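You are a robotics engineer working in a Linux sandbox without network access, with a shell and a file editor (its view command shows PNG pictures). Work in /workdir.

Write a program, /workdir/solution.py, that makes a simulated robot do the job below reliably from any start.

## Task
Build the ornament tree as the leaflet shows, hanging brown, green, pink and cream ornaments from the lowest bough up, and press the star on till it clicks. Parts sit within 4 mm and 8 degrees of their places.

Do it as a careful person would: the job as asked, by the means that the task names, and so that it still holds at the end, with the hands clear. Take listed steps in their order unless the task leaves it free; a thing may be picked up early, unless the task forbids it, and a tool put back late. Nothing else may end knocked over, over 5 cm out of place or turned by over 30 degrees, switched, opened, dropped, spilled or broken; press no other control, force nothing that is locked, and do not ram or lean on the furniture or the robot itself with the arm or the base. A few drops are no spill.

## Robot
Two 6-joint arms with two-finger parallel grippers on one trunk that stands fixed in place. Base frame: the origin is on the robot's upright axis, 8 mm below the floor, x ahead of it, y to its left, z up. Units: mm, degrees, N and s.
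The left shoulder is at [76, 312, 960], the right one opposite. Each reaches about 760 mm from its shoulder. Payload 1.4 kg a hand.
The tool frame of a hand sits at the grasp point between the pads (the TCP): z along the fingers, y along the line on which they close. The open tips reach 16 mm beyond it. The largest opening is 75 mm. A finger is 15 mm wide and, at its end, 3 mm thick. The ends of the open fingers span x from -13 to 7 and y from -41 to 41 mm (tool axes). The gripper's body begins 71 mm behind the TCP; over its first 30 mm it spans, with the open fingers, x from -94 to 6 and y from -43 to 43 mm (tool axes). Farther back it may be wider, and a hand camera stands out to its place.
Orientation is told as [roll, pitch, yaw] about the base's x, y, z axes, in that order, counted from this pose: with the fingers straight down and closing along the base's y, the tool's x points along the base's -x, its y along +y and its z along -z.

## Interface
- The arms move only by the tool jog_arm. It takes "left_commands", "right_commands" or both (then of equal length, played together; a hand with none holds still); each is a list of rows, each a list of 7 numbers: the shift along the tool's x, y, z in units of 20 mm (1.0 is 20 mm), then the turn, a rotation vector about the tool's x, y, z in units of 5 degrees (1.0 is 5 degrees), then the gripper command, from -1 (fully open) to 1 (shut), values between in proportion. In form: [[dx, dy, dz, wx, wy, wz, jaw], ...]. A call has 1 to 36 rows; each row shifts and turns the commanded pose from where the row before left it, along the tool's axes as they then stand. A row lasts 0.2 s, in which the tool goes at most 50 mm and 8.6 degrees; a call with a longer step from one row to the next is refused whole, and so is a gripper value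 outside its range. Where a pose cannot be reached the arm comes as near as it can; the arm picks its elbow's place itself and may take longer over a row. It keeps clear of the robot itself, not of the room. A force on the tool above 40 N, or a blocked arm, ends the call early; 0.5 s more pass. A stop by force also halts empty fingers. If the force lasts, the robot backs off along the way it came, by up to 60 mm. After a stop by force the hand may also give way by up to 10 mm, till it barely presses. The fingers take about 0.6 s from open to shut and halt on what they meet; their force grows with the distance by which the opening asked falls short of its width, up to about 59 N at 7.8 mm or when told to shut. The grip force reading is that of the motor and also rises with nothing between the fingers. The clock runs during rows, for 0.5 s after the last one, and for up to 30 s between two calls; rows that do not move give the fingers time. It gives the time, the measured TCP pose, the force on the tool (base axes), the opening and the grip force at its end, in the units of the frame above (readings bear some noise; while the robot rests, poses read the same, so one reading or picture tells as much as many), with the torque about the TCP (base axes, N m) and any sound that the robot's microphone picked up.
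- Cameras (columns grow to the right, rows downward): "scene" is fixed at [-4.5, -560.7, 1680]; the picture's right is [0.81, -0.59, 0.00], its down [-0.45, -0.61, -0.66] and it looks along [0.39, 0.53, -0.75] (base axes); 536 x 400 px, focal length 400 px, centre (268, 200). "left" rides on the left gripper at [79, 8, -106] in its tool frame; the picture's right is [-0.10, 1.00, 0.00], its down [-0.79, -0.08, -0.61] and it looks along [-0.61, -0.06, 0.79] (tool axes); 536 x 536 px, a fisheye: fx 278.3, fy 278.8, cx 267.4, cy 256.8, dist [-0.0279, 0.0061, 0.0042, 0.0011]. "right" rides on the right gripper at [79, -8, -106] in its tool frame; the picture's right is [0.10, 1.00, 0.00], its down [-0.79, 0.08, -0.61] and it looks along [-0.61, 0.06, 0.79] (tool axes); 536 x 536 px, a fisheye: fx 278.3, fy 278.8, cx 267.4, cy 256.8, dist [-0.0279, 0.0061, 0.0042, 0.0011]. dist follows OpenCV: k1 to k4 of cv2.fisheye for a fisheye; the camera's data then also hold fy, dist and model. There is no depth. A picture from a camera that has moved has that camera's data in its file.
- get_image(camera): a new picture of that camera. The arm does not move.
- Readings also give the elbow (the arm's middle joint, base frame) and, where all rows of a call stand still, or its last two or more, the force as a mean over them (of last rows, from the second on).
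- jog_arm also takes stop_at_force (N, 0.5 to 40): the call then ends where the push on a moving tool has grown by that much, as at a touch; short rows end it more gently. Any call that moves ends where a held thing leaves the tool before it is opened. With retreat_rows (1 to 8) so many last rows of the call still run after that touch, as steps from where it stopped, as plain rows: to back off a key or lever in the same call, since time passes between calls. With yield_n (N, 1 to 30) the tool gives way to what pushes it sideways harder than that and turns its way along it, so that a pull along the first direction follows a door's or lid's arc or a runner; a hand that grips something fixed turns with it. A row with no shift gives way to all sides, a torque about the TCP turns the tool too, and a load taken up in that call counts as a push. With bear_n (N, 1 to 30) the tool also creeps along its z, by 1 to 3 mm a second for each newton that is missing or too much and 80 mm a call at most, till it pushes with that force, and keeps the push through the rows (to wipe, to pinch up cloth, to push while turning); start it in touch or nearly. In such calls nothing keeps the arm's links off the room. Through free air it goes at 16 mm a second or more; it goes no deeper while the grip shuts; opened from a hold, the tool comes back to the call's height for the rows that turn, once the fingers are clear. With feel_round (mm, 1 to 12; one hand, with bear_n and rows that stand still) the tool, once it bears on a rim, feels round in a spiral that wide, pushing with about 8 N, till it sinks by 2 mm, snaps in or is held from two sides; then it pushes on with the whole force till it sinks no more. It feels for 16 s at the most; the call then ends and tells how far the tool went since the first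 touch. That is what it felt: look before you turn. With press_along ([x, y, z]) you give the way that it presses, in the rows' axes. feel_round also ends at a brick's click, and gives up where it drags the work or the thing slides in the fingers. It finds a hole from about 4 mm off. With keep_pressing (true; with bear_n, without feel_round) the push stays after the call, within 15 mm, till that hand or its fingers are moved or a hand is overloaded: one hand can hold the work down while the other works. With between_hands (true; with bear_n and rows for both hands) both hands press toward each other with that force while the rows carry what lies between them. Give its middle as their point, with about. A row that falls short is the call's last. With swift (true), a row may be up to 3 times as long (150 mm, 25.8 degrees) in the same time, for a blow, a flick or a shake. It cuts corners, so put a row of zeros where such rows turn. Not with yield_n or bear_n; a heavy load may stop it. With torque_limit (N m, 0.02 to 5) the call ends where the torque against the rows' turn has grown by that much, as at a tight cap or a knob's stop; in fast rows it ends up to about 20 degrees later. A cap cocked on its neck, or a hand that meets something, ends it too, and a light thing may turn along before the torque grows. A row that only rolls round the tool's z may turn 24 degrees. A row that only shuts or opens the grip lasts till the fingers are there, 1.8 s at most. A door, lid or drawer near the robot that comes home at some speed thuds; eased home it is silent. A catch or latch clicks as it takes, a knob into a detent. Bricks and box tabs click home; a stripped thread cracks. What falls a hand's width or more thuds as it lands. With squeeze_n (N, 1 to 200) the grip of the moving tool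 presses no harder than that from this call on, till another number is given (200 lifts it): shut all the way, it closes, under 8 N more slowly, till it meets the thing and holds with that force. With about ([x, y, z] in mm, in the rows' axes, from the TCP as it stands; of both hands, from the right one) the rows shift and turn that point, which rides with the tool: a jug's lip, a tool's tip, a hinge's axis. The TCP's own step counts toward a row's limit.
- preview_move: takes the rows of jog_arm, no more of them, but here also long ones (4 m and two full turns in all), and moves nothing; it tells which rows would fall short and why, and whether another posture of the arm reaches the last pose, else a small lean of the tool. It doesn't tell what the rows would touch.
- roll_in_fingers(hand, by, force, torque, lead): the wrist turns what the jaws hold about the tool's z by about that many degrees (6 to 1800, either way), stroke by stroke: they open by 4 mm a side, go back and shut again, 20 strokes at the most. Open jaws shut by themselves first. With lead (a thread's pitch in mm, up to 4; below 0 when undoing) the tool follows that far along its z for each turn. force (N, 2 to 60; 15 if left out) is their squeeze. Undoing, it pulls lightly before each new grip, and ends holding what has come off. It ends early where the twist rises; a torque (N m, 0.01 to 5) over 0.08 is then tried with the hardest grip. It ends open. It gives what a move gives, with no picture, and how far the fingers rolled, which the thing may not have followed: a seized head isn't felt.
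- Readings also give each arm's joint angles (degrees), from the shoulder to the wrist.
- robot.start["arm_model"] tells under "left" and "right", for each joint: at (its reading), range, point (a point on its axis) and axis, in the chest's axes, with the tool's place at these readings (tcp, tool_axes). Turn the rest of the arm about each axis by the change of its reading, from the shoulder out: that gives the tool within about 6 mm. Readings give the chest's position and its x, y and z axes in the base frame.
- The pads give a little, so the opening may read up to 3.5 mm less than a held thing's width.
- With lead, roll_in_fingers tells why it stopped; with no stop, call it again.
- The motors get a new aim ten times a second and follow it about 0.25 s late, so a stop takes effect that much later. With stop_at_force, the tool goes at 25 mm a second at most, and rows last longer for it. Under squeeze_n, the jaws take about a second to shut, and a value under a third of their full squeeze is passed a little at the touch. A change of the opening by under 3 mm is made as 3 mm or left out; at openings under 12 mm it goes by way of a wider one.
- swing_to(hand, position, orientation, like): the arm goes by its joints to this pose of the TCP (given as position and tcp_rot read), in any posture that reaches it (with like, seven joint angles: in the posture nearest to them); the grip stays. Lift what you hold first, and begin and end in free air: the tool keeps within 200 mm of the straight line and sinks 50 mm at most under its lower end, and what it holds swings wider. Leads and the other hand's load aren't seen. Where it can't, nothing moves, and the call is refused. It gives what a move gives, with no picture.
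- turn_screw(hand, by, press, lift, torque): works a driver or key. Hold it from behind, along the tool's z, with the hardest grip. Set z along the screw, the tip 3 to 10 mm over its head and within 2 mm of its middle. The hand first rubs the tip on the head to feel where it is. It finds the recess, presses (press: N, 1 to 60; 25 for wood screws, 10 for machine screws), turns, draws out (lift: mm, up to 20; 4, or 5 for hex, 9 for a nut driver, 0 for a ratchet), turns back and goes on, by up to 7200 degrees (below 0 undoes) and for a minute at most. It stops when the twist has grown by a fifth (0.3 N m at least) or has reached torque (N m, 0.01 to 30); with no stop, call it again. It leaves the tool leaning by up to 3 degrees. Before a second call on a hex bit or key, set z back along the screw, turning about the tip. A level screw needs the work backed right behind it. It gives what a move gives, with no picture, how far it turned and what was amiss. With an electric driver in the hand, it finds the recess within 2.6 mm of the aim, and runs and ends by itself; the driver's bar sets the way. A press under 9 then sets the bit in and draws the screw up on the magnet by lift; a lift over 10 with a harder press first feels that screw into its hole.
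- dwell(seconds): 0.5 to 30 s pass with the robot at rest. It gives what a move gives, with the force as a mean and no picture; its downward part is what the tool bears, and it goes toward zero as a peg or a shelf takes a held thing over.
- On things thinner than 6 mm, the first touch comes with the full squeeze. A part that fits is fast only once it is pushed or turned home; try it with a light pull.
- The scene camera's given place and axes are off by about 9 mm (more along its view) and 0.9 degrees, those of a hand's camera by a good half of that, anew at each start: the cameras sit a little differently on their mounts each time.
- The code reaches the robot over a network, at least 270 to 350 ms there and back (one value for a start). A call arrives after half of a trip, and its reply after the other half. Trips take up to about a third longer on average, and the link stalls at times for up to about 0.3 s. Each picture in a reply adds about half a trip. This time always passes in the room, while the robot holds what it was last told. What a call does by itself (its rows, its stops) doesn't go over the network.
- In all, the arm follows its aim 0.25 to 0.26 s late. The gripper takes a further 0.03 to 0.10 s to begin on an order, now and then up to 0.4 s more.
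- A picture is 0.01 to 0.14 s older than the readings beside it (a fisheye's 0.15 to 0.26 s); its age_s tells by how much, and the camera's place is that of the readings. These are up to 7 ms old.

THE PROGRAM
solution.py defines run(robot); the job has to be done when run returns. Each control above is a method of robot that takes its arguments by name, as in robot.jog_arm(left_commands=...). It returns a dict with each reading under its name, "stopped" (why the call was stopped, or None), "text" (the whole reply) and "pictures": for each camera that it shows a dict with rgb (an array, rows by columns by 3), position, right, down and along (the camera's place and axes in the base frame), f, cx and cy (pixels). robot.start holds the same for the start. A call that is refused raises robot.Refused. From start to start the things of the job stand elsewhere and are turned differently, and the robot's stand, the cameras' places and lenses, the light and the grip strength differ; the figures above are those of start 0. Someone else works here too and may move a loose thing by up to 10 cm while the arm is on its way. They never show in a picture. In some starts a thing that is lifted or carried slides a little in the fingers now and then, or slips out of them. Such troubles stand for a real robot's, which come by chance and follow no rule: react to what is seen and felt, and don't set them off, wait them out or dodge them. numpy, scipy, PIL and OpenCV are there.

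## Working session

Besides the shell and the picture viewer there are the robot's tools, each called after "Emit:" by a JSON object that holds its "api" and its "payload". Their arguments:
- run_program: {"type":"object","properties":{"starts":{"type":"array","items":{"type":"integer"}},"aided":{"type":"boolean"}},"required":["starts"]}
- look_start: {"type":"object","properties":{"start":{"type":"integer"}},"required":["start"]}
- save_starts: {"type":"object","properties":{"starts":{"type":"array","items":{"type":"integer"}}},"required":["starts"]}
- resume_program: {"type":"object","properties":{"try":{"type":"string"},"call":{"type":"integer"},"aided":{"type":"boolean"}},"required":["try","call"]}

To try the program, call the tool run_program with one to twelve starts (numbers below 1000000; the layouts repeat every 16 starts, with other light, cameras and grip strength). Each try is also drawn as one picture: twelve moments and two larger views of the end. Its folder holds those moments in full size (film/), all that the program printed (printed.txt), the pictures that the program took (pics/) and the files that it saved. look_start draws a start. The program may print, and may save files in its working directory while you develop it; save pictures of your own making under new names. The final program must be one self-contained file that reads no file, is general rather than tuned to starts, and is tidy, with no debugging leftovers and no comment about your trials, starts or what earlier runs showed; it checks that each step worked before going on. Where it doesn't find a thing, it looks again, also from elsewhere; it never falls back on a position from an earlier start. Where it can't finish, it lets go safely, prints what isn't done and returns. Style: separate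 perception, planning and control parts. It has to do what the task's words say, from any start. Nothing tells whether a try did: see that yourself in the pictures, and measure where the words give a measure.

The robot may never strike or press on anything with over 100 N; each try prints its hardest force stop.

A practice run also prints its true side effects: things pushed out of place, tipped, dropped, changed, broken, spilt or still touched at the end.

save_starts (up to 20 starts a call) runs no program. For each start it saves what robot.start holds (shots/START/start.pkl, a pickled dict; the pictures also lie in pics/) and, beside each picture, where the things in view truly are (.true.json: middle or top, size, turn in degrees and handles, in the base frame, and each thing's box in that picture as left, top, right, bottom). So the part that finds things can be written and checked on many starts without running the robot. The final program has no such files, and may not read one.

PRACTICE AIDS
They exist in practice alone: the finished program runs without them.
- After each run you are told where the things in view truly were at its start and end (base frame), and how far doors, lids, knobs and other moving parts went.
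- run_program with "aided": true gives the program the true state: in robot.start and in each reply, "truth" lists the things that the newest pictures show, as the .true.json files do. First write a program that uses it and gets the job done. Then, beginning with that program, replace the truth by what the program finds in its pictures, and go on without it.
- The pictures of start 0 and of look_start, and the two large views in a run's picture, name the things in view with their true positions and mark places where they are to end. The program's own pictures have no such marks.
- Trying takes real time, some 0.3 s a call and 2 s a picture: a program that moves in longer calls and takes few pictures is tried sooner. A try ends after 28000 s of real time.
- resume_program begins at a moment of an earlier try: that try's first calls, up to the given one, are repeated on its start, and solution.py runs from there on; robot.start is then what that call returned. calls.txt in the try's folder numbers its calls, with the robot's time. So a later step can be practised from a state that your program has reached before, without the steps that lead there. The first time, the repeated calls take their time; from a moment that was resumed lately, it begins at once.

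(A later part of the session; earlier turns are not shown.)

```bash
cd /workdir; cat src/m_ctl.py src/n_crew.py src/o_scout.py src/x.py
```

```text
# =============================================================================
# Control
# =============================================================================

def stated_tool(reply, hand):
    axes = Rotation.from_euler("xyz", reply[hand + "_tcp_rot"], degrees=True).as_matrix()
    return frame(reply[hand + "_position"], axes @ np.diag([-1.0, 1, -1]))


class Arm:
    """One arm, commanded in true poses; its load is a part in the tool frame."""

    def __init__(self, robot, hand):
        self.robot, self.hand = robot, hand
        self.nominal, self.model = ArmModel(hand), ArmModel(hand)
        self.mount = inverse(stated_tool(robot.start, hand)) @ stated_camera(robot.start["pictures"][hand])
        self.jaw, self.load, self.grasp, self.clicked = -1.0, None, None, False
        self.read(robot.start)
        # The pose last commanded, and the twist by which it leads the tool when nothing touches.
        self.aim, self.lead = self.stated, np.zeros(6)

    def read(self, reply):
        self.reply = reply
        self.stated = stated_tool(reply, self.hand)
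        self.readings = self.nominal.solve(self.stated)
        if np.isnan(self.readings).any():
            self.readings = np.delete(reply[self.hand + "_joint angles"], 2)
        self.opening = reply[self.hand + "_grip_width"]
        self.force = np.array(reply[self.hand + "_force"])

    @property
    def joints(self):
        return self.model.joints(self.readings)

    @property
    def tool(self):
        return self.model.tool(self.joints)

    @property
    def hold(self):
        """The grasp as it has turned out."""
        return replace(self.grasp, tool=inverse(self.load.pose)[None], width=np.array([self.opening]))

    def space(self, blocks):
        load = carried_spheres(self.load.pose, self.load.kind.spheres) if self.load else np.zeros((0, 4))
        return Space(self.model, blocks, self.opening, load)

    @property
    def obstacles(self):
        return self.space([]).obstacles(self.joints)

    def within_reach(self, poses):
        return poses[self.model.slack(self.model.solve(poses)) > 1]

    def jog(self, rows, **options):
        """One call; tells whether it ran to its end."""
        try:
            self.read(self.robot.jog_arm(**{self.hand + "_commands": rows}, **options))
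        except self.robot.Refused as refusal:
            raise Setback(f"a move of the {self.hand} arm was refused") from refusal
        text = self.reply["text"]
        self.clicked |= bool(re.search("heard:.*(snap|click)", text))
        through = not self.reply["stopped"] and "out of reach" not in text
        for row in np.array(rows):
            self.aim = self.aim @ frame(20 * row[:3], rotation(5 * row[3:6])) if through else self.stated
        if self.load and (self.opening < 0.4 * self.grasp.width[0] or "left the tool" in text):
            kind, self.load = self.load.kind, None
            raise Setback(f"the {kind.name} slipped out of the {self.hand} hand")
        return through

    def still(self, count):
        return [[0.0] * 6 + [self.jaw]] * count

    def rows(self, poses, push):
        joints = self.model.solve(np.asarray(poses))
        if np.isnan(joints).any():
            raise Setback("a pose is out of reach")
        rows, last = [], self.aim
        readings = self.model.readings(joints) + np.reshape(push, (-1, 1)) * self.model.give(joints)
        for goal in nudged(self.nominal.tool(readings), self.lead):
            for pose in straight(last, goal, 48, 8.4):
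                step, last = inverse(last) @ pose, pose
                rows.append(np.r_[step[:3, 3] / 20, rotation_vector(step) / 5, self.jaw].tolist())
        return rows

    def feel(self, poses, push=0.0, rest=0, **options):
        """Runs through poses in touch with something, pressing down by push; tells whether nothing stopped it."""
        rows = self.rows(poses, push) + self.still(rest)
        return all(self.jog(rows[k:k + 36], **options) for k in range(0, len(rows), 36))

    def follow(self, poses, rest=0, touching=False):
        if not touching:
            if norm(twist_between(self.stated, self.aim) / [6, 6, 6, 1.2, 1.2, 1.2]) > 1:
                self.aim = self.stated
            self.lead = twist_between(self.stated, self.aim)
        if not self.feel(poses, rest=rest):
            raise (Balk if "would meet" in self.reply["text"] else Setback)(f"the {self.hand} arm was held up on its way")

    def move(self, *poses, step=8.0, **options):
        legs = itertools.pairwise([self.tool, *poses])
        self.follow(np.concatenate([straight(start, end, step, step / 2) for start, end in legs]), **options)

    def reach(self, *poses, step=8.0):
        """Moves through free air and makes up for what the soft joints fall short by."""
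        self.move(*poses, step=step)
        for _ in range(2):
            short = twist_between(self.tool, poses[-1])
            if 1.4 < norm(short) < 7:
                self.move(nudged(self.tool, 0.7 * short))

    def open_to(self, width):
        self.jaw = max(1 - width / 37.5, -1)
        self.jog(self.still(1))

    def shut(self, force):
        self.jaw = 1.0
        self.jog(self.still(1), squeeze_n=float(force))

    def picture(self):
        data = self.robot.get_image(camera=self.hand)["pictures"][self.hand]
        return Picture(self.hand, data, self.mount, self.opening, self.model)


class Crew:
    """Both arms, moving and looking clear of each other and of all that is known."""

    def __init__(self, robot):
        self.arms = [Arm(robot, hand) for hand in HANDS]
        self.random = np.random.default_rng(0)
        self.world = None

    def other(self, arm):
        return self.arms[arm is self.arms[0]]

    @property
    def holder(self):
        return next((arm for arm in self.arms if arm.load), None)

    def nearest(self, place):
        """The free arm that is nearest to a place."""
        return min(self.arms, key=lambda arm: (bool(arm.load), norm(arm.model.base[:3, 3] - place)))

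    def blocks(self, without=None):
        return self.world.blocks(without) if self.world else ROBOT_BODY + UNEXPLORED

    def make_room(self, arm, postures):
        """Parks the other arm if it stands near any of these postures."""
        other = self.other(arm)
        if gaps(arm.space([]).spheres(arm.model.links(postures)), other.obstacles).min() < MARGIN:
            self.travel(other, PARKED)

    def travel(self, arm, joints):
        """Moves an arm by a free way; if the robot balks at that, by one that gives its other parts a wider berth."""
        if abs(arm.joints - joints).max() > 0.5:
            other = self.other(arm).obstacles
            space = arm.space(self.blocks() + other)
            try:
                arm.follow(Trip(space, arm.joints, joints, self.random).poses(), rest=1)
            except Balk:
                arm.follow(Trip(replace(space, shunned=ROBOT_BODY + other), arm.joints, joints, self.random).poses(), rest=1)

    def go(self, arm, joints):
        """Moves an arm once the other one, if it is idle, is parked; arms that cross are undone in the order that works."""
        other = self.other(arm)
        if np.isnan(joints).any():
            raise Setback("a pose is out of reach")
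        if not other.load and abs(other.joints - PARKED).max() > 3:
            try:
                self.travel(other, PARKED)
            except Setback:
                self.travel(arm, PARKED)
                self.travel(other, PARKED)
        self.travel(arm, joints)

    def unfold(self):
        for arm in self.arms:
            arm.move(frame([*arm.tool[:2, 3], 1065]) @ tool_axes(0, -25), step=16)
        for arm in self.arms:
            self.travel(arm, PARKED)

    def face(self, arm, points, rate, without=None, distance=160.0, keep_off=()):
        """Turns an arm's camera on some points, from a direction that rate likes."""
        other = self.other(arm)
        space = arm.space([*self.blocks(), *keep_off, *(other.obstacles if other.load else [])])
        screens = self.blocks(without) + (Space(other.model, [], other.opening).obstacles(other.joints) if other.load else [])
        try:
            self.go(arm, viewpoint(space, arm.joints, points, screens, rate, self.random, distance, 250))
        except Impasse:
            self.go(arm, viewpoint(space, PARKED, points, screens, rate, self.random, distance, 40))

    def look(self, arm, points, rate, without=None, distance=160.0):
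        self.face(arm, points, rate, without, distance)
        return arm.picture()


# =============================================================================
# The job: looking
# =============================================================================

def telling_points(part):
    """The points of a part that tell most about how it is turned."""
    if part.kind.family == "ornament":
        return apply(part.pose, part.kind.shape.wires[0][:-1:8])
    if part.kind.family == "star":
        return apply(part.pose, np.array([[0, 0, -STAR_TUBE], [0, 0, -30], [15, 0, 0], [-15, 0, 0]]))
    return apply(part.pose, part.kind.shape.holes[int(part.pose[2, 2] < 0)])


class Scout(Crew):
    """Takes the pictures that keep the knowledge of the table up to date."""

    def __init__(self, robot):
        super().__init__(robot)
        # The directions from which the held part has been seen, and how the two arms' reckonings differ there.
        self.views, self.discord = [], frame()

    def overview(self, jitter):
        """Pictures of the whole table, from postures that differ from the usual ones by up to the jitter."""
        pictures = []
        for arm in self.arms:
            self.go(arm, PARKED)
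        for arm in self.arms:
            if not arm.load:
                arm.open_to(75)
                postures = SURVEY + self.random.uniform(-jitter, jitter, SURVEY.shape) * [1, 0.3, 0.3, 0.3, 1, 1]
                for joints in postures[arm.space(self.blocks()).clearance(postures) > 0]:
                    self.travel(arm, joints)
                    pictures.append(arm.picture())
                self.travel(arm, PARKED)
        return pictures

    def survey(self, jitter):
        """Calibrates the arms and finds all that is on the table."""
        self.unfold()
        pictures = self.overview(jitter)
        models = {hand: ArmModel(hand) for hand in HANDS}
        calibration = Calibration(pictures, models)
        stand, views = find_stand(pictures)
        calibration.level(np.degrees(np.cross(EZ, stand[:3, 2])), views)
        self.world = World(pictures, calibration.cloud, find_stand(pictures)[0])
        for arm in self.arms:
            arm.model = models[arm.hand]
        for kind in KIT:
            self.follow_up(kind, pictures)

    def follow_up(self, kind, pictures):
        """Looks closely at whatever might be a missing part of a kind."""
        world = self.world
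        for _, part in world.suspects(kind, pictures, 6)[:3] if world.missing(kind) > 0 else ():
            if world.missing(kind) and world.vacant(part.place):
                world.loose.append(part)
                self.examine(part)

    def two_views(self, part, points, slope, distance):
        """Pictures of a part from two directions; a bough is seen from its sides, where its hooks tell up from down."""
        def broadside(toward):
            return -4 * abs(toward @ part.pose[:3, 0]) * (part.kind.family == "bough")

        def aside(toward, direction, degrees):
            return -abs(angle(toward, direction) - degrees) / 15

        arm = self.nearest(part.place)
        first = self.look(arm, points, lambda toward: broadside(toward) + aside(toward, EZ, slope), part, distance)
        second = self.look(arm, points, lambda toward: broadside(toward) + aside(toward, EZ, slope) / 3
                           + 1.25 * aside(toward, first.eye - part.place, 45), part, distance)
        return [first, second]

    def examine(self, part):
        return self.world.examine(part, self.two_views(part, np.vstack([telling_points(part), [part.place] * 2]), 20, 160))

    def find(self, kind):
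        """A loose part of a kind, freshly examined; the table is searched anew if any such part has gone astray."""
        world = self.world
        for jitter in (0, 4, 12):
            if jitter or world.missing(kind) > 0:
                pictures = self.overview(jitter)
                world.take_stock(pictures)
                self.follow_up(kind, pictures)
            parts = [part for part in world.loose if part.kind is kind]
            if parts:
                part = min(parts, key=lambda part: (part.refusals, norm(part.place - world.stand[:3, 3])))
                if self.examine(part):
                    return part
        raise Setback(f"found no {kind.name}")

    def circle_post(self, distance):
        """Pictures of the post from four directions that differ in how they meet its faces."""
        points, bearings, pictures = apply(self.world.stand, np.array([[0, 0, 0], [0, 0, -50]])), [], []

        def novelty(toward):
            apart = np.min([abs(wrap(bearing(toward) - seen, 90)) for seen in bearings], 0, initial=22)
            return apart / 8 - abs(toward[:, 2] - 0.35)

        for _ in range(4):
            pictures.append(self.look(self.nearest(points[0]), points, novelty, distance=distance))
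            bearings.append(bearing(pictures[-1].eye - points[0]))
        return pictures

    def study_post(self):
        """Measures the stand from near by; it is looked for anew if it is not where it was."""
        world = self.world
        distance = 220 if len(world.built) > 1 else 140
        if not world.square_up(self.circle_post(distance)):
            world.stand = upright(find_stand(self.overview(4), world.tree_guess().shape)[0])
            if not world.square_up(self.circle_post(distance)):
                raise Setback("the post is not to be seen")

    def watch(self, arm, points=(), keep_off=()):
        """Turns the other camera on a held part, across the holding hand's view and unlike the views of it so far."""
        held = Part(arm.load.kind, arm.tool @ arm.load.pose)
        own, axis = unit(apply(arm.tool, CAMERA) - held.place), held.pose[:3, 2] * np.sign(held.pose[2, 2])
        steep = {"trunk": 0.7, "bead": 0.7, "bough": 0.55}.get(held.kind.family, 0.35)

        def rate(toward):
            repeats = sum(np.exp(-(angle(toward @ held.pose[:3, :3], seen) / 25) ** 2) for seen in self.views)
            return -2 * (toward @ own) ** 2 - 12 * steep * (toward @ axis - steep) ** 2 - 2 * repeats

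        other, sight = self.other(arm), Cluster(np.linspace([*held.place, 15], [*apply(arm.tool, CAMERA), 0], 10))
        self.face(other, np.vstack([telling_points(held), *points]), rate, keep_off=[sight, *keep_off])
        self.views.append(apply(inverse(held.pose) @ other.tool, CAMERA))
        self.discord = frame()

    def regard(self, arm, others=(), unsure=False):
        """Finds out with both cameras how a part lies in the fingers, and fits other guesses along with it."""
        own, other = arm.picture(), self.other(arm).picture()
        reckoned = other.pose
        other.move_to(self.discord @ reckoned)
        pictures, screens = fit_load(arm.load, arm.grasp.spot[0], [own, other], others, unsure)
        self.discord = pictures[1].pose @ inverse(reckoned)
        return pictures, screens

    def confirm(self, step):
        """Tells whether a step's part is in its place."""
        world = self.world
        part = Part(step.kind, world.stand @ step.way[-1])
        world.loose.append(part)
        try:
            slope = {"bough": 40, "trunk": 80}.get(step.kind.family, 65)
            pictures = self.two_views(part, apply(part.pose, spread_out(step.kind.corners, 6)), slope, 190)
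        finally:
            world.loose.remove(part)
        return world.confirm(step, pictures)

    def review(self):
        """Looks over the ornaments once more, and takes those that no longer hang off the list of built parts."""
        world, pictures = self.world, self.circle_post(260)
        for step in [step for step in world.built if step.kind.family == "ornament"]:
            del world.built[step]
            if not world.confirm(step, pictures):
                self.confirm(step)


import pickle,time,sys
np.set_printoptions(precision=2,suppress=True,linewidth=170)
PICS=[];JOGS=[]
_jog=Arm.jog
def _j(self,rows,**o):
    try: return _jog(self,rows,**o)
    finally:
        r=self.reply;odd=[l for l in r['text'].splitlines() if l.strip() and not l.startswith(('stops so far','left_','right_','chest','time_s','left joints','right joints'))]
        print(f"{'!!' if odd else '  '}{r['time_s']:.0f} {self.hand[0]} n{len(rows)}",o or '',self.tool[:3,3].round(1),'lead',twist_between(self.stated,self.aim).round(1),'F',self.force.round(),'w',self.opening,' '.join(odd)[:300])
Arm.jog=_j
_pic=Arm.picture
def _p(self):
    p=_pic(self);p.n=len(PICS);p.errors=self.model.errors;p.load=self.load and (self.load.kind.name,self.load.pose,self.grasp.spot[0]);PICS.append(0);pickle.dump([p.__dict__],open(f'p{p.n}.pkl','wb'));return p
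Arm.picture=_p
_lv=Calibration.level
def _l(self,*a):
    _lv(self,*a);n=len(self.pictures)/2;both=(sum_by(self.point,1.*(self.view<n)*(self.miss<1))>0)&(sum_by(self.point,1.*(self.view>=n)*(self.miss<1))>0);print('LINKS',both.sum())
Calibration.level=_l
_sv=Scout.survey
def _s(self,j):
    _sv(self,j);W=self.world;print('SURVEY',round(time.process_time()),W.stand[:3,3],{k.name:W.missing(k) for k in KIT if W.missing(k)})
Scout.survey=_s
_cf=World.confirm
def _c(self,step,ps):
    r=_cf(self,step,ps);pickle.dump(dict(stand=self.stand,built=[(p.kind.name,p.pose) for p in self.built.values()],loose=[(p.kind.name,p.pose) for p in self.loose],height=self.height,blocks=[[b.__dict__ for b in x] for x in (self.fixtures,self.boards)]),open(f'w{len(self.built)}.pkl','wb'));return r
World.confirm=_c
NS=[0]
def shot(gs,views,c,half=45,name=''):
    ims=[]
    for p in views:
        u=p.project(c);h=half*278/norm(c-p.eye);s=-150/h;M=np.array([[s,0,150-s*u[0]],[0,s,150-s*u[1]]]);im=cv2.warpAffine(cv2.convertScaleAbs(p.rgb[...,::-1],alpha=1.3),M,(300,300),flags=cv2.INTER_CUBIC)
        for k,g in enumerate(gs):
            for m in visible_marks(g,gs,p):
                for x in p.project(apply(g.pose,m[1]))*s+M[:,2]: cv2.circle(im,tuple(int(v) for v in np.round(x*4)),3,[(0,0,255),(255,255,0),(255,0,255),(0,255,0)][k%4],-1,cv2.LINE_AA,2)
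        cv2.putText(im,f'{NS[0]} {name} {p.hand[0]}{p.n}',(3,14),0,0.45,(255,255,255));ims.append(im)
    cv2.imwrite(f'd{NS[0]:03d}.png',np.hstack(ims));print('shot',NS[0],name,' | '.join(f'{g.support:.2f} '+' '.join(f'{k}{v:.2f}' for k,v in g.seen.items()) for g in gs if g.seen));NS[0]+=1
_fit=fit;LAST={}
def fit(gs,ps,*a,**k):
    v=_fit(gs,ps,*a,**k)
    if sys._getframe(1).f_code.co_name=='best_fit': LAST[id(gs[0])]=v
    return v
_bf=best_fit
def best_fit(r,ps,*a,**k):
    LAST.clear();p0=r[0].pose;g=_bf(r,ps,*a,**k);f=sys._getframe(1).f_code.co_name
    if f=='adopt': print('   limb',round(g.merit,2),twist_between(p0,g.pose).round(1));return g
    if f not in('best_of','find_stand'): shot([g,*k.get('screens',())],LAST[id(g)],g.pose[:3,3],55,f)
    print('   rivals',np.array([x.merit for x in r]),twist_between(p0,g.pose).round(1));return g
_fl=fit_load
def fit_load(load,spot,ps,others=(),unsure=False):
    p0=load.pose;c=ps[0].tool[:3,3]
    try: v,(g,h)=_fl(load,spot,ps,others,unsure)
    except Setback: shot([Guess(load.kind.shape,ps[0].tool@p0)],ps,c,55,'LOST');raise
    shot([g,*others,h],v,apply(g.pose,15*EZ*(load.kind.family=='ornament')),55,sys._getframe(2).f_code.co_name)
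    print('   inhand',twist_between(p0,load.pose).round(1),'discord',(apply(v[1].pose@inverse(ps[1].pose),c)-c).round(1));return v,[g,h]
_co=Trip.corners
def _k(self):
    t=time.process_time()
    try: w=_co(self)
    except Setback: print('NOWAY',self.space.model.side,self.ends.round(1).tolist(),self.room.round());raise
    if len(w)>2: print('   trip',len(w),round(time.process_time()-t),'top',self.space.model.tool(w)[:,2,3].max().round(),'load'*bool(len(self.space.load)))
    return w
Trip.corners=_k
def wrap_(cls,name,before=None,after=None):
    f=getattr(cls,name)
    def g(*a,**k):
        if before: before(*a,**k)
        r=f(*a,**k)
        if after: after(r,*a,**k)
        return r
    setattr(cls,name,g)
def gs_(g): return g.width,g.tool[0,:3,3].round(),g.tool[0,:3,1],g.tool[0,:3,2]
wrap_(Planner,'pick',after=lambda r,s,*a: r and print('PICK',r[1].side,round(r[0],1),s.leeway,r[3],*gs_(r[2])))
wrap_(Builder,'hand_over',lambda s,g,p,m: print('PASS',round(m.merit,1),*gs_(m.grasp)))
wrap_(Builder,'place',lambda s,a,p,r: print('ROUTE',a.hand,round(r.cost,1)))
def _aa(r,s,arm,route,**k):
    if sys._getframe(2).f_code.co_name=='enter': print('ENTRY',twist_between(r[1]@arm.load.pose,arm.tool@arm.load.pose).round(1))
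    else: print('HOVER',twist_between(arm.tool,r[0]).round(1))
wrap_(Builder,'aim_at',after=_aa)
wrap_(Builder,'find_pin',after=lambda r,*a: norm(r[:3,3])>0 and print('PECK',r[:3,3]))
wrap_(Builder,'thread',after=lambda r,s,arm,seat: print('SEAT',twist_between(seat,arm.tool).round(1)))
wrap_(Builder,'press_on',after=lambda r,s,arm,seat: print('PRESS',twist_between(seat,arm.tool).round(1)))
wrap_(Builder,'advance',lambda s,st: print('=====',st[0].kind.name,s.arms[0].reply['time_s'],round(time.process_time()),time.strftime('%T')))
wrap_(World,'confirm',after=lambda r,*a: print('CONFIRM',r))
_sh=shoving
def shoving(*a):
    r=_sh(*a);print('SHOVE',r[0],r[2]);return r
_run=run
def run(robot):
    import traceback
    try: _run(robot)
    except Exception as e:
        print('Giving CRASH',traceback.format_exc());sys.stdout.flush();sys.tracebacklimit=0;raise RuntimeError('crash, see log.txt') from None
```

```bash
cd /workdir; cat src/e_kit.py; cat src/g_world.py
```

```text
# =============================================================================
# Perception: the kit
# =============================================================================

POST, PIN, DISC, DOME, BOARD, RAIL = 225.0, 16.0, 16.0, 5.5, 18.0, 8.0
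ORNAMENT, RING_HEIGHT, RING_RADIUS = 44.0, 42.0, 12.0
# A hook's root, dip and tip, from the end of the bough.
HOOK = np.array([[0, 0, 4.4], [13.4, 0, -1], [27, 0, 7]])
STAR_TUBE = 44.0
# How far a bough can turn and tip on the post.
PLAY, TIPPING = 3.0, 2.4
SEAT, SEAT_ROWS, SEAT_COLUMNS = 8.0, (-111, -37, 37, 111), (90, 10)
RAILS = [(x, y + dy, (BOARD + RAIL) / 2) for x, y in ((99, 0), (36, 0), (-27, 0), (-90, 55)) for dy in (28, -28)]
BOARD_HALF = (141.0, 136.0, BOARD / 2)
LEAFLET = (430.0, 330.0)


def circle(radius, count=24):
    return radius * rotation(np.linspace(0, 360, count + 1)[:, None] * EZ)[:, :, 0]


def lathe(*profile):
    return np.concatenate([circle(1.005 * radius) + height * EZ for radius, height in profile])


def globe(radius, height=0.0):
    return lathe(*((radius * np.cos(a), height + radius * np.sin(a)) for a in np.radians(np.linspace(-89, 89, 9))))


def mirrored(*corners):
    return np.array([np.multiply(c, signs) for c in corners for signs in itertools.product((1.0, -1.0), repeat=3)])


def square_holes(height):
    rims = mirrored((5.2, 5.2, height - 1.2))
    return [rims[::2], rims[1::2]]


def drum(radius, low, high, rounding=0.0):
    return Block(frame([0, 0, (low + high) / 2]), np.subtract([radius, radius, (high - low) / 2], rounding), rounding, True)


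def spread_out(points, count):
    chosen, away = [], norm(points)
    for _ in range(count):
        chosen.append(points[away.argmax()])
        away = np.minimum(away, norm(points - chosen[-1])) if len(chosen) > 1 else norm(points - chosen[0])
    return np.array(chosen)


def leaning(tilts, spins):
    return turn(EY, tilts)[:, None] @ turn(EZ, spins)


@dataclass(eq=False)
class Kind:
    """A kind of part, in a frame that stands upright on the finished tree."""

    name: str
    family: str
    shape: Shape
    blocks: list
    spheres: np.ndarray
    alike: np.ndarray
    rests: np.ndarray
    height: float = 0.0

    @property
    def material(self):
        return self.shape.solids[0].material

    @property
    def turned(self):
        """Whether only its square hole tells how it is spun."""
        return self.family in ("trunk", "bead")

    @property
    def lookalikes(self):
        """Turns that leave the outline much the same."""
        if self.family == "bough":
            return turn(EX, [0, 90, 180, 270])
        return turn(EZ, {"ornament": [0, 45, 90, -45], "star": [0]}.get(self.family, [0, 30, -30]))

    @cached_property
    def corners(self):
        return np.concatenate([solid.corners for solid in self.shape.solids] + list(self.shape.wires))

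    @cached_property
    def probes(self):
        """Points within the part, by the material that they should show, and points just outside it."""
        random, inside = np.random.default_rng(0), {}
        points = random.uniform(self.corners.min(0) - 8, self.corners.max(0) + 8, (8000, 3))
        depths = [(points @ solid.planes[:, :3].T + solid.planes[:, 3]).max(1) for solid in self.shape.solids]
        for material in dict.fromkeys(solid.material for solid in self.shape.solids):
            depth = np.min([d for d, solid in zip(depths, self.shape.solids) if solid.material == material], 0)
            inside[material] = spread_out(points[(depth < -1.5) & (depth > -6)], 60 if material == self.material else 10)
        if self.shape.wires:
            inside["wire"] = np.concatenate([along_line(wire, 4)[0] for wire in self.shape.wires])
        return inside, spread_out(points[abs(np.min(depths, 0) - 4) < 1.5], 90)

    def lowest(self, pose):
        return apply(pose, self.corners)[..., 2].min(-1)


def bough(name, length):
    hooks = [(HOOK + length * EX) * [sign, 1, 1] for sign in (1, -1)]
    shape = Shape([Solid("fir", mirrored((16, 12, 5.8), (length, 5.5, 5.8)))], hooks, square_holes(6.3))
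    blocks = [Block(frame(), (16 + share * (length - 16), 14 - 6.5 * share, 6)) for share in (0.25, 0.5, 0.75, 1)]
    spheres = [(x, 0, 0, 7) for x in np.linspace(-length - 21, length + 21, int(length / 5) + 5)]
    return Kind(name, "bough", shape, blocks + [Block(frame(3 * EZ), (length + 28, 1, 5))], np.array(spheres),
                turn(EZ, [0, 180]), leaning((0, 90, 180), [90]), 12.0)


def ornament(name, material, body):
    ring = circle(RING_RADIUS, 32)[:, ::-1] + RING_HEIGHT * EZ
    blocks = [Block(frame(), radius=22), Block(frame(25 * EZ), radius=6),
              drum(13, -1.5, 1.5).carried(frame(RING_HEIGHT * EZ) @ turn(EY, 90))]
    spheres = np.array([(0, 0, 0, 22), (0, 0, 25, 6), *((*point, 2) for point in ring[:-1:4])])
    return Kind(name, "ornament", Shape([Solid(material, body), Solid("wood", globe(5.7, 25))], [ring]), blocks, spheres,
                turn(EZ, [0, 180]), leaning((0, 35, 70, 101, 124), range(0, 180, 15)))


def star():
    kite = np.array([(x, y, z) for y in (4.9, -4.9) for x, z in ((0, 30), (8.2, 11.3), (-8.2, 11.3), (0, -14))])
    solids = [Solid("gold", apply(turn(EY, 72 * k), kite)) for k in range(5)]
    solids.append(Solid("gold", lathe((4.8, -8), (9.9, -20), (9.9, -STAR_TUBE))))
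    points = [turn(EY, 72 * k) @ frame(19 * EZ) for k in range(5)]
    blocks = [drum(10, -STAR_TUBE, -10), drum(15, -5, 5).carried(turn(EX, 90)), *(Block(pose, (2, 3, 7), 2) for pose in points)]
    spheres = [(0, 0, -35, 10.5), (0, 0, -22, 10), (0, 0, 0, 8), *((*apply(pose, 5 * EZ), 6) for pose in points)]
    return Kind("star", "star", Shape(solids, holes=[circle(3.7) - (STAR_TUBE - 1) * EZ]), blocks, np.array(spheres),
                turn(EZ, [0, 180]), leaning((55, 75, 95, 115), (55, 75, 90, 90, 105, 125)))


QUARTERS = turn(EZ, [0, 90, 180, 270])
STAND = Shape([Solid("wood", mirrored((5, 5, POST / 2)) - POST / 2 * EZ), Solid("wood", lathe((3.45, 0), (3.45, PIN))),
               Solid("walnut", lathe((22, DOME - POST), (77, -POST), (80, -POST - 3), (80, -POST - 12)))],
              creases=list(apply(QUARTERS, np.array([[5, 5, -POST], [5, 5, -3]]))))
STAND_BLOCKS = [drum(7, -POST, PIN), drum(80, -POST - DISC, -POST), drum(55, -POST, DOME - POST)]
TRUNK = Kind("trunk", "trunk", Shape([Solid("walnut", lathe((19, -32.5), (13.9, 32.5)))], holes=square_holes(32.5)),
             [drum(19, -32.5, -10), drum(17.3, -10, 10), drum(15.8, 10, 32.5)],
             np.array([(0, 0, -15, 19), (0, 0, 0, 17), (0, 0, 18, 16.0)]), QUARTERS, leaning((0, 94.5, 180), range(0, 90, 10)), 65.0)
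BARREL = lathe(*((r, sign * z) for sign in (1, -1) for r, z in ((15.4, 0), (14.9, 6), (13.4, 12), (10.2, 17.6))))
BEAD = Kind("bead", "bead", Shape([Solid("wood", BARREL)], holes=square_holes(17.5)), [drum(15.5, -17.5, 17.5, 6)],
            np.array([(0, 0, 3, 15.5), (0, 0, -3, 15.5)]), np.concatenate([QUARTERS, QUARTERS @ turn(EX, 180)]),
            leaning((0, 90), range(0, 90, 10)), 35.0)
BOUGHS = [bough("longest bough", 97), bough("long bough", 79), bough("short bough", 59), bough("shortest bough", 41)]
DROP = lathe((1, -22), (14.3, -14), (21.4, -5), (20.8, 3), (12.7, 12), (1, 21))
ORNAMENTS = [ornament("brown ball", "brown", globe(21.7)), ornament("green ball", "green", globe(21.7)),
             ornament("pink drop", "pink", DROP), ornament("cream drop", "cream", DROP)]
STAR = star()
KIT = {STAR: 1, BEAD: 3, **dict.fromkeys(BOUGHS, 1), TRUNK: 1, **dict.fromkeys(ORNAMENTS[::-1], 2)}


FAINT, SEEN, CLEAR = 0.3, 0.42, 0.6


@dataclass(eq=False)
class Part:
    kind: Kind
    pose: np.ndarray
    refusals: int = 0
    spin_known: bool = True

    @property
    def place(self):
        return self.pose[:3, 3]

    @property
    def blocks(self):
        return [block.carried(self.pose) for block in self.kind.blocks]


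def without_holes(shape):
    return Shape(shape.solids, shape.wires)


def squeezed(load, opening):
    """A held part's shape; paper gives way between the fingers."""
    shape = load.kind.shape
    if load.kind.family != "ornament":
        return shape
    (body, cap), closing = shape.solids, load.pose[1, :3]
    corners = body.corners - (1 - opening / ORNAMENT) * np.outer(body.corners @ closing, closing)
    return replace(shape, solids=[Solid(body.material, corners), cap])


def slips(load, pictures):
    """Poses (tool frame) that a part may have slipped into: it turns most easily about the line on which the fingers close."""
    kind, tool, random = load.kind, pictures[0].tool, np.random.default_rng(0)
    if kind.turned:
        return turn(EY, [15, -15, 32, -32, 55, -55, 80, -80]) @ load.pose
    poses = nudged(frame(), random.normal(0, (3, 0, 3, 10, 40, 10), (3000, 6))) @ load.pose
    if kind.family == "ornament":
        poses = poses @ turn(EZ, random.uniform(-90, 90, len(poses)))
    match = (RingMatch if kind.family == "ornament" else ColourMatch)(kind, pictures)
    return inverse(tool) @ match.breed(tool @ poses, [0.3, 0.3, 0.3, 1, 1, 1], 4)


def fit_load(load, spot, pictures, others=(), unsure=False):
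    """Fits a part that is gripped at a spot, with other guesses, to the holding hand's picture and the other hand's.

    Gives the pictures as placed in the holder's reckoning, and the guesses at the part and the hand.
    """
    kind, tool, hand, shape = load.kind, pictures[0].tool, hand_screen(pictures[0]), squeezed(load, pictures[0].opening)

    def centred(pose, spread):
        return Guess(shape, tool @ frame(-apply(pose, spot) * EY) @ pose, spread, tool[:3, :3], shade=0.2)

    def best_of(poses):
        rivals = [centred(pose, (4, 0.7, 4, 12, 12, 12)) for pose in poses]
        best_fit(rivals, pictures, 9, (EXACT, STEADY), [hand, *others])
        slides = norm([apply(inverse(tool) @ rival.pose, spot) for rival in rivals] - apply(load.pose, spot))
        scores = [rival.evidence for rival in rivals] - (slides / 4) ** 2 + 3 * (np.arange(len(rivals)) == 0)
        return inverse(tool) @ rivals[scores.argmax()].pose

    pose = load.pose
    if unsure:
        pictures = fit([hand], pictures, 8, (EXACT, OTHER_ARM), [Guess(shape, tool @ pose), *others])
        pose = best_of([pose, *slips(load, pictures)])
        pose = best_of(pose @ kind.lookalikes[::2 if kind.family == "bough" else 1])
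    held = centred(pose, (2, 1, 2, 3, 6, 3))
    views = fit([held, *others, hand], pictures, 8 if unsure else 6, (EXACT, OTHER_ARM))
    if held.support < (FAINT + SEEN) / 2:
        raise Setback(f"the {kind.name} is not to be seen in the fingers")
    pose = inverse(tool) @ held.pose
    if kind.turned and held.seen.get("hole", 0) < SEEN:
        pose[:3, :3] = axes_along(pose[:3, 2], load.pose[:3, 0])
    else:
        load.spin_known |= unsure
    load.pose = pose
    return views, [held, hand]


class World:
    """What is known of the table: furniture, stand, loose parts, and by step the parts built in (stand frame)."""

    def __init__(self, pictures, cloud, stand):
        self.stand, self.height, self.built, self.mirages = stand, stand[2, 3] - POST - DISC, {}, []
        self.table = find_table(pictures, self.height)
        depth, width, top = self.table.half
        room = [box((-900, width + 30, -300), (900, width + 300, 1200)),
                box((depth + 30, -900, -300), (depth + 300, 900, 1200)),
                box((-depth, -width - 600, 0), (depth, -width, top + 30)),
                box((-depth, -width - 600, 0), (depth, -width - 100, top + 160))]
        self.leaflet = find_leaflet(cloud, self.table, self.height)
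        self.fixtures = [self.table, self.leaflet, *(block.carried(self.table.pose) for block in room)]
        self.take_stock(pictures)

    def take_stock(self, pictures):
        """Finds the boards and all loose parts afresh."""
        self.boards, self.loose = find_boards(pictures, self.table, self.height), []
        self.boards += [drum(24, 0, BOARD / 2 + SEAT).carried(self.boards[1].pose @ frame([x, y, 0]))
                        for x, y in itertools.product(SEAT_ROWS, SEAT_COLUMNS)]
        self.boards += [Block(self.boards[0].pose @ frame(place), (16, 4, RAIL / 2)) for place in RAILS]
        for kind in KIT:
            for merit, part in self.suspects(kind, pictures, self.missing(kind) + 1) if self.missing(kind) else ():
                if merit > SEEN and self.missing(kind) and self.vacant(part.place):
                    self.loose.append(part)

    def missing(self, kind):
        return KIT[kind] - sum(part.kind is kind for part in self.loose + self.tree)

    def vacant(self, place):
        return all(norm(place - part.place) > 24 for part in self.loose + self.tree)

    def floors(self, kind):
        return self.height + np.array([0, BOARD] + [BOARD + RAIL] * (kind.family == "bough"))

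    def suspects(self, kind, pictures, count):
        """(merit, part) for what might be parts of a kind that are not known yet, the likeliest first."""
        taken = [replace(block, radius=block.radius + 3) for part in self.loose + self.tree for block in part.blocks]
        taken += [drum(92 if kind is TRUNK else 14, -POST - DISC, 0).carried(self.stand), replace(self.leaflet, radius=25)]
        found = find_parts(kind, pictures, self.table, self.floors(kind), taken, 6 if kind.family == "bough" else count)
        parts = [(merit, Part(kind, guess.pose)) for merit, guess in found]
        return [(merit, part) for merit, part in parts if merit > (CLEAR if self.disproved(part) > 1 else 0.2)]

    def disproved(self, part):
        """How often a close look has found no such part in this place."""
        return sum(mirage.kind is part.kind and norm(mirage.place - part.place) < 20 for mirage in self.mirages)

    def examine(self, part, pictures):
        """Takes a loose part's pose from close pictures, or forgets it; tells whether it is still there."""
        kind = part.kind
        _, found = settle(kind, pictures, part.place, self.floors(kind))
        starts = [part.pose] + ([found.pose] if found else [])
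        best = best_fit([Guess(kind.shape, start @ twin, (5, 5, 4, 8, 8, 15)) for start in starts for twin in kind.lookalikes],
                        pictures, 5)
        if best.merit > SEEN:
            stands = abs(best.pose[2, 2]) > 0.995
            part.pose = upright(best.pose) if stands else best.pose
            part.spin_known = not kind.turned or stands and best.seen.get("hole", 0) > SEEN
        else:
            self.loose.remove(part)
            self.mirages.append(part)
        return best.merit > SEEN

    def square_up(self, pictures):
        """Takes the place and turn of the square post from close pictures; tells whether it is still there."""
        shape = self.tree_guess().shape
        yaws = range(-80, 91, 10) if shape.wires else (0, 22, 45, -22)
        best = best_fit([Guess(shape, self.stand @ turn(EZ, yaw), (8, 8, 4, 0.5, 0.5, 20)) for yaw in yaws], pictures, 10, ROAMING)
        there = best.merit > (SEEN if shape.wires else CLEAR)
        if there:
            twins = best.pose @ QUARTERS[::1 + bool(shape.wires)]
            self.stand = upright(twins[np.argmax(twins[:, :3, 0] @ self.stand[:3, 0])])
        return there

    def tree_guess(self, without=None):
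        solids, wires = list(STAND.solids), []
        for part in self.built.values():
            if part is not without:
                hangs = part.kind.family == "ornament"
                solids += [Solid("" if hangs else s.material, apply(part.pose, s.corners)) for s in part.kind.shape.solids]
                wires += [apply(part.pose, wire) for wire in part.kind.shape.wires if not hangs]
        return Guess(replace(STAND, solids=solids, wires=wires), self.stand, (5, 5, 3, 0.4, 0.4, 1.5 if wires else 0.2))

    def scaffold(self, step):
        """Guesses at the tree and, apart from it, at the bough that a step's ornament goes on."""
        limb = self.built.get(step.limb)
        boughs = [Guess(without_holes(limb.kind.shape), self.stand @ limb.pose, (4, 4, 3, 2, 2, 2))] if limb else []
        return [self.tree_guess(limb), *boughs]

    def anchor(self, step):
        """The frame in which a step's way counts: that of the stand, but for the play of an ornament's bough."""
        return self.stand @ self.built[step.limb].pose @ inverse(step.limb.way[-1]) if step.limb else self.stand

    def adopt(self, step, scaffold, pictures, screens):
        """Takes over the poses of a fitted scaffold, after trying the post a width aside and the bough tipped either way."""
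        rivals = [replace(scaffold[0], pose=scaffold[0].pose @ frame(6.5 * aside)) for aside in (0 * EX, EX, -EX, EY, -EY)]
        tree = scaffold[0] = best_fit(rivals, pictures, 4, screens=[*scaffold[1:], *screens])
        limb = self.built.get(step.limb)
        if limb:
            pose = tree.pose @ upright(limb.pose)
            rivals = [Guess(scaffold[1].shape, pose @ turn(EY, tilt), (0.7, 0.7, 1, 0.7, 2, 2), pose[:3, :3], shade=0.1)
                      for tilt in (0, TIPPING, -TIPPING)]
            scaffold[1] = best_fit(rivals, pictures, 6, screens=[tree, *screens])
        if scaffold[-1].merit < SEEN:
            raise Setback(f"the place of the {step.kind.name} is not to be seen")
        self.stand = upright(tree.pose)
        if limb:
            self.stand = frame(scaffold[1].pose[:3, 3] - apply(self.stand, limb.place)) @ self.stand
            limb.pose = inverse(self.stand) @ scaffold[1].pose

    def confirm(self, step, pictures):
        """Counts a step's part as built in if the pictures show it in its place."""
        kind, scaffold = step.kind, self.scaffold(step)
        screens = [Guess(kind.shape, self.anchor(step) @ step.way[-1])]
        pictures = fit(scaffold, pictures, 10, screens=screens)
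        self.adopt(step, scaffold, pictures, screens)
        place = upright(inverse(self.stand) @ self.anchor(step) @ step.way[-1])
        yaws = {"bough": (0, 5, -5, 12, -12), "ornament": (0, 25, -25)}.get(kind.family, [0])
        rivals = [Guess(without_holes(kind.shape), self.stand @ place @ turn(EZ, yaw), (4, 4, 4, 4, 4, 10), shade=0.1)
                  for yaw in yaws]
        guess = best_fit(rivals, pictures, 7, screens=scaffold)
        pose = inverse(self.stand) @ guess.pose
        if guess.merit > SEEN and norm((pose - place)[:3, 3] / [12, 12, 12 if kind.family == "ornament" else 6]) < 1:
            self.built[step] = Part(kind, place)
            if kind.family == "bough":
                swivel = bearing(pose[:3, 0]) - bearing(place[:3, 0])
                play = np.clip(wrap(swivel), -PLAY, PLAY)
                self.stand, self.built[step].pose = self.stand @ turn(EZ, swivel - play), place @ turn(EZ, play)
        return step in self.built

    def bed(self, part):
        """What a loose part lies on, reckoned from the part itself."""
        level = part.kind.lowest(part.pose)
        on_rails = part.kind.family == "bough" and level > self.height + BOARD + 4 and part.pose[2, 2] > 0.95
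        floor = drum(130 if on_rails else 60, -20, 0).carried(frame([*part.place[:2], level - on_rails * (RAIL + 2)]))
        return [floor] + [box((-31, -17, -14), (31, 17, -6)).carried(part.pose)] * bool(on_rails)

    @property
    def tree(self):
        return [Part(part.kind, self.stand @ part.pose) for part in self.built.values()]

    def blocks(self, without=None):
        parts = [block for part in self.loose + self.tree if part is not without for block in part.blocks]
        return ROBOT_BODY + self.fixtures + self.boards + [block.carried(self.stand) for block in STAND_BLOCKS] + parts
```

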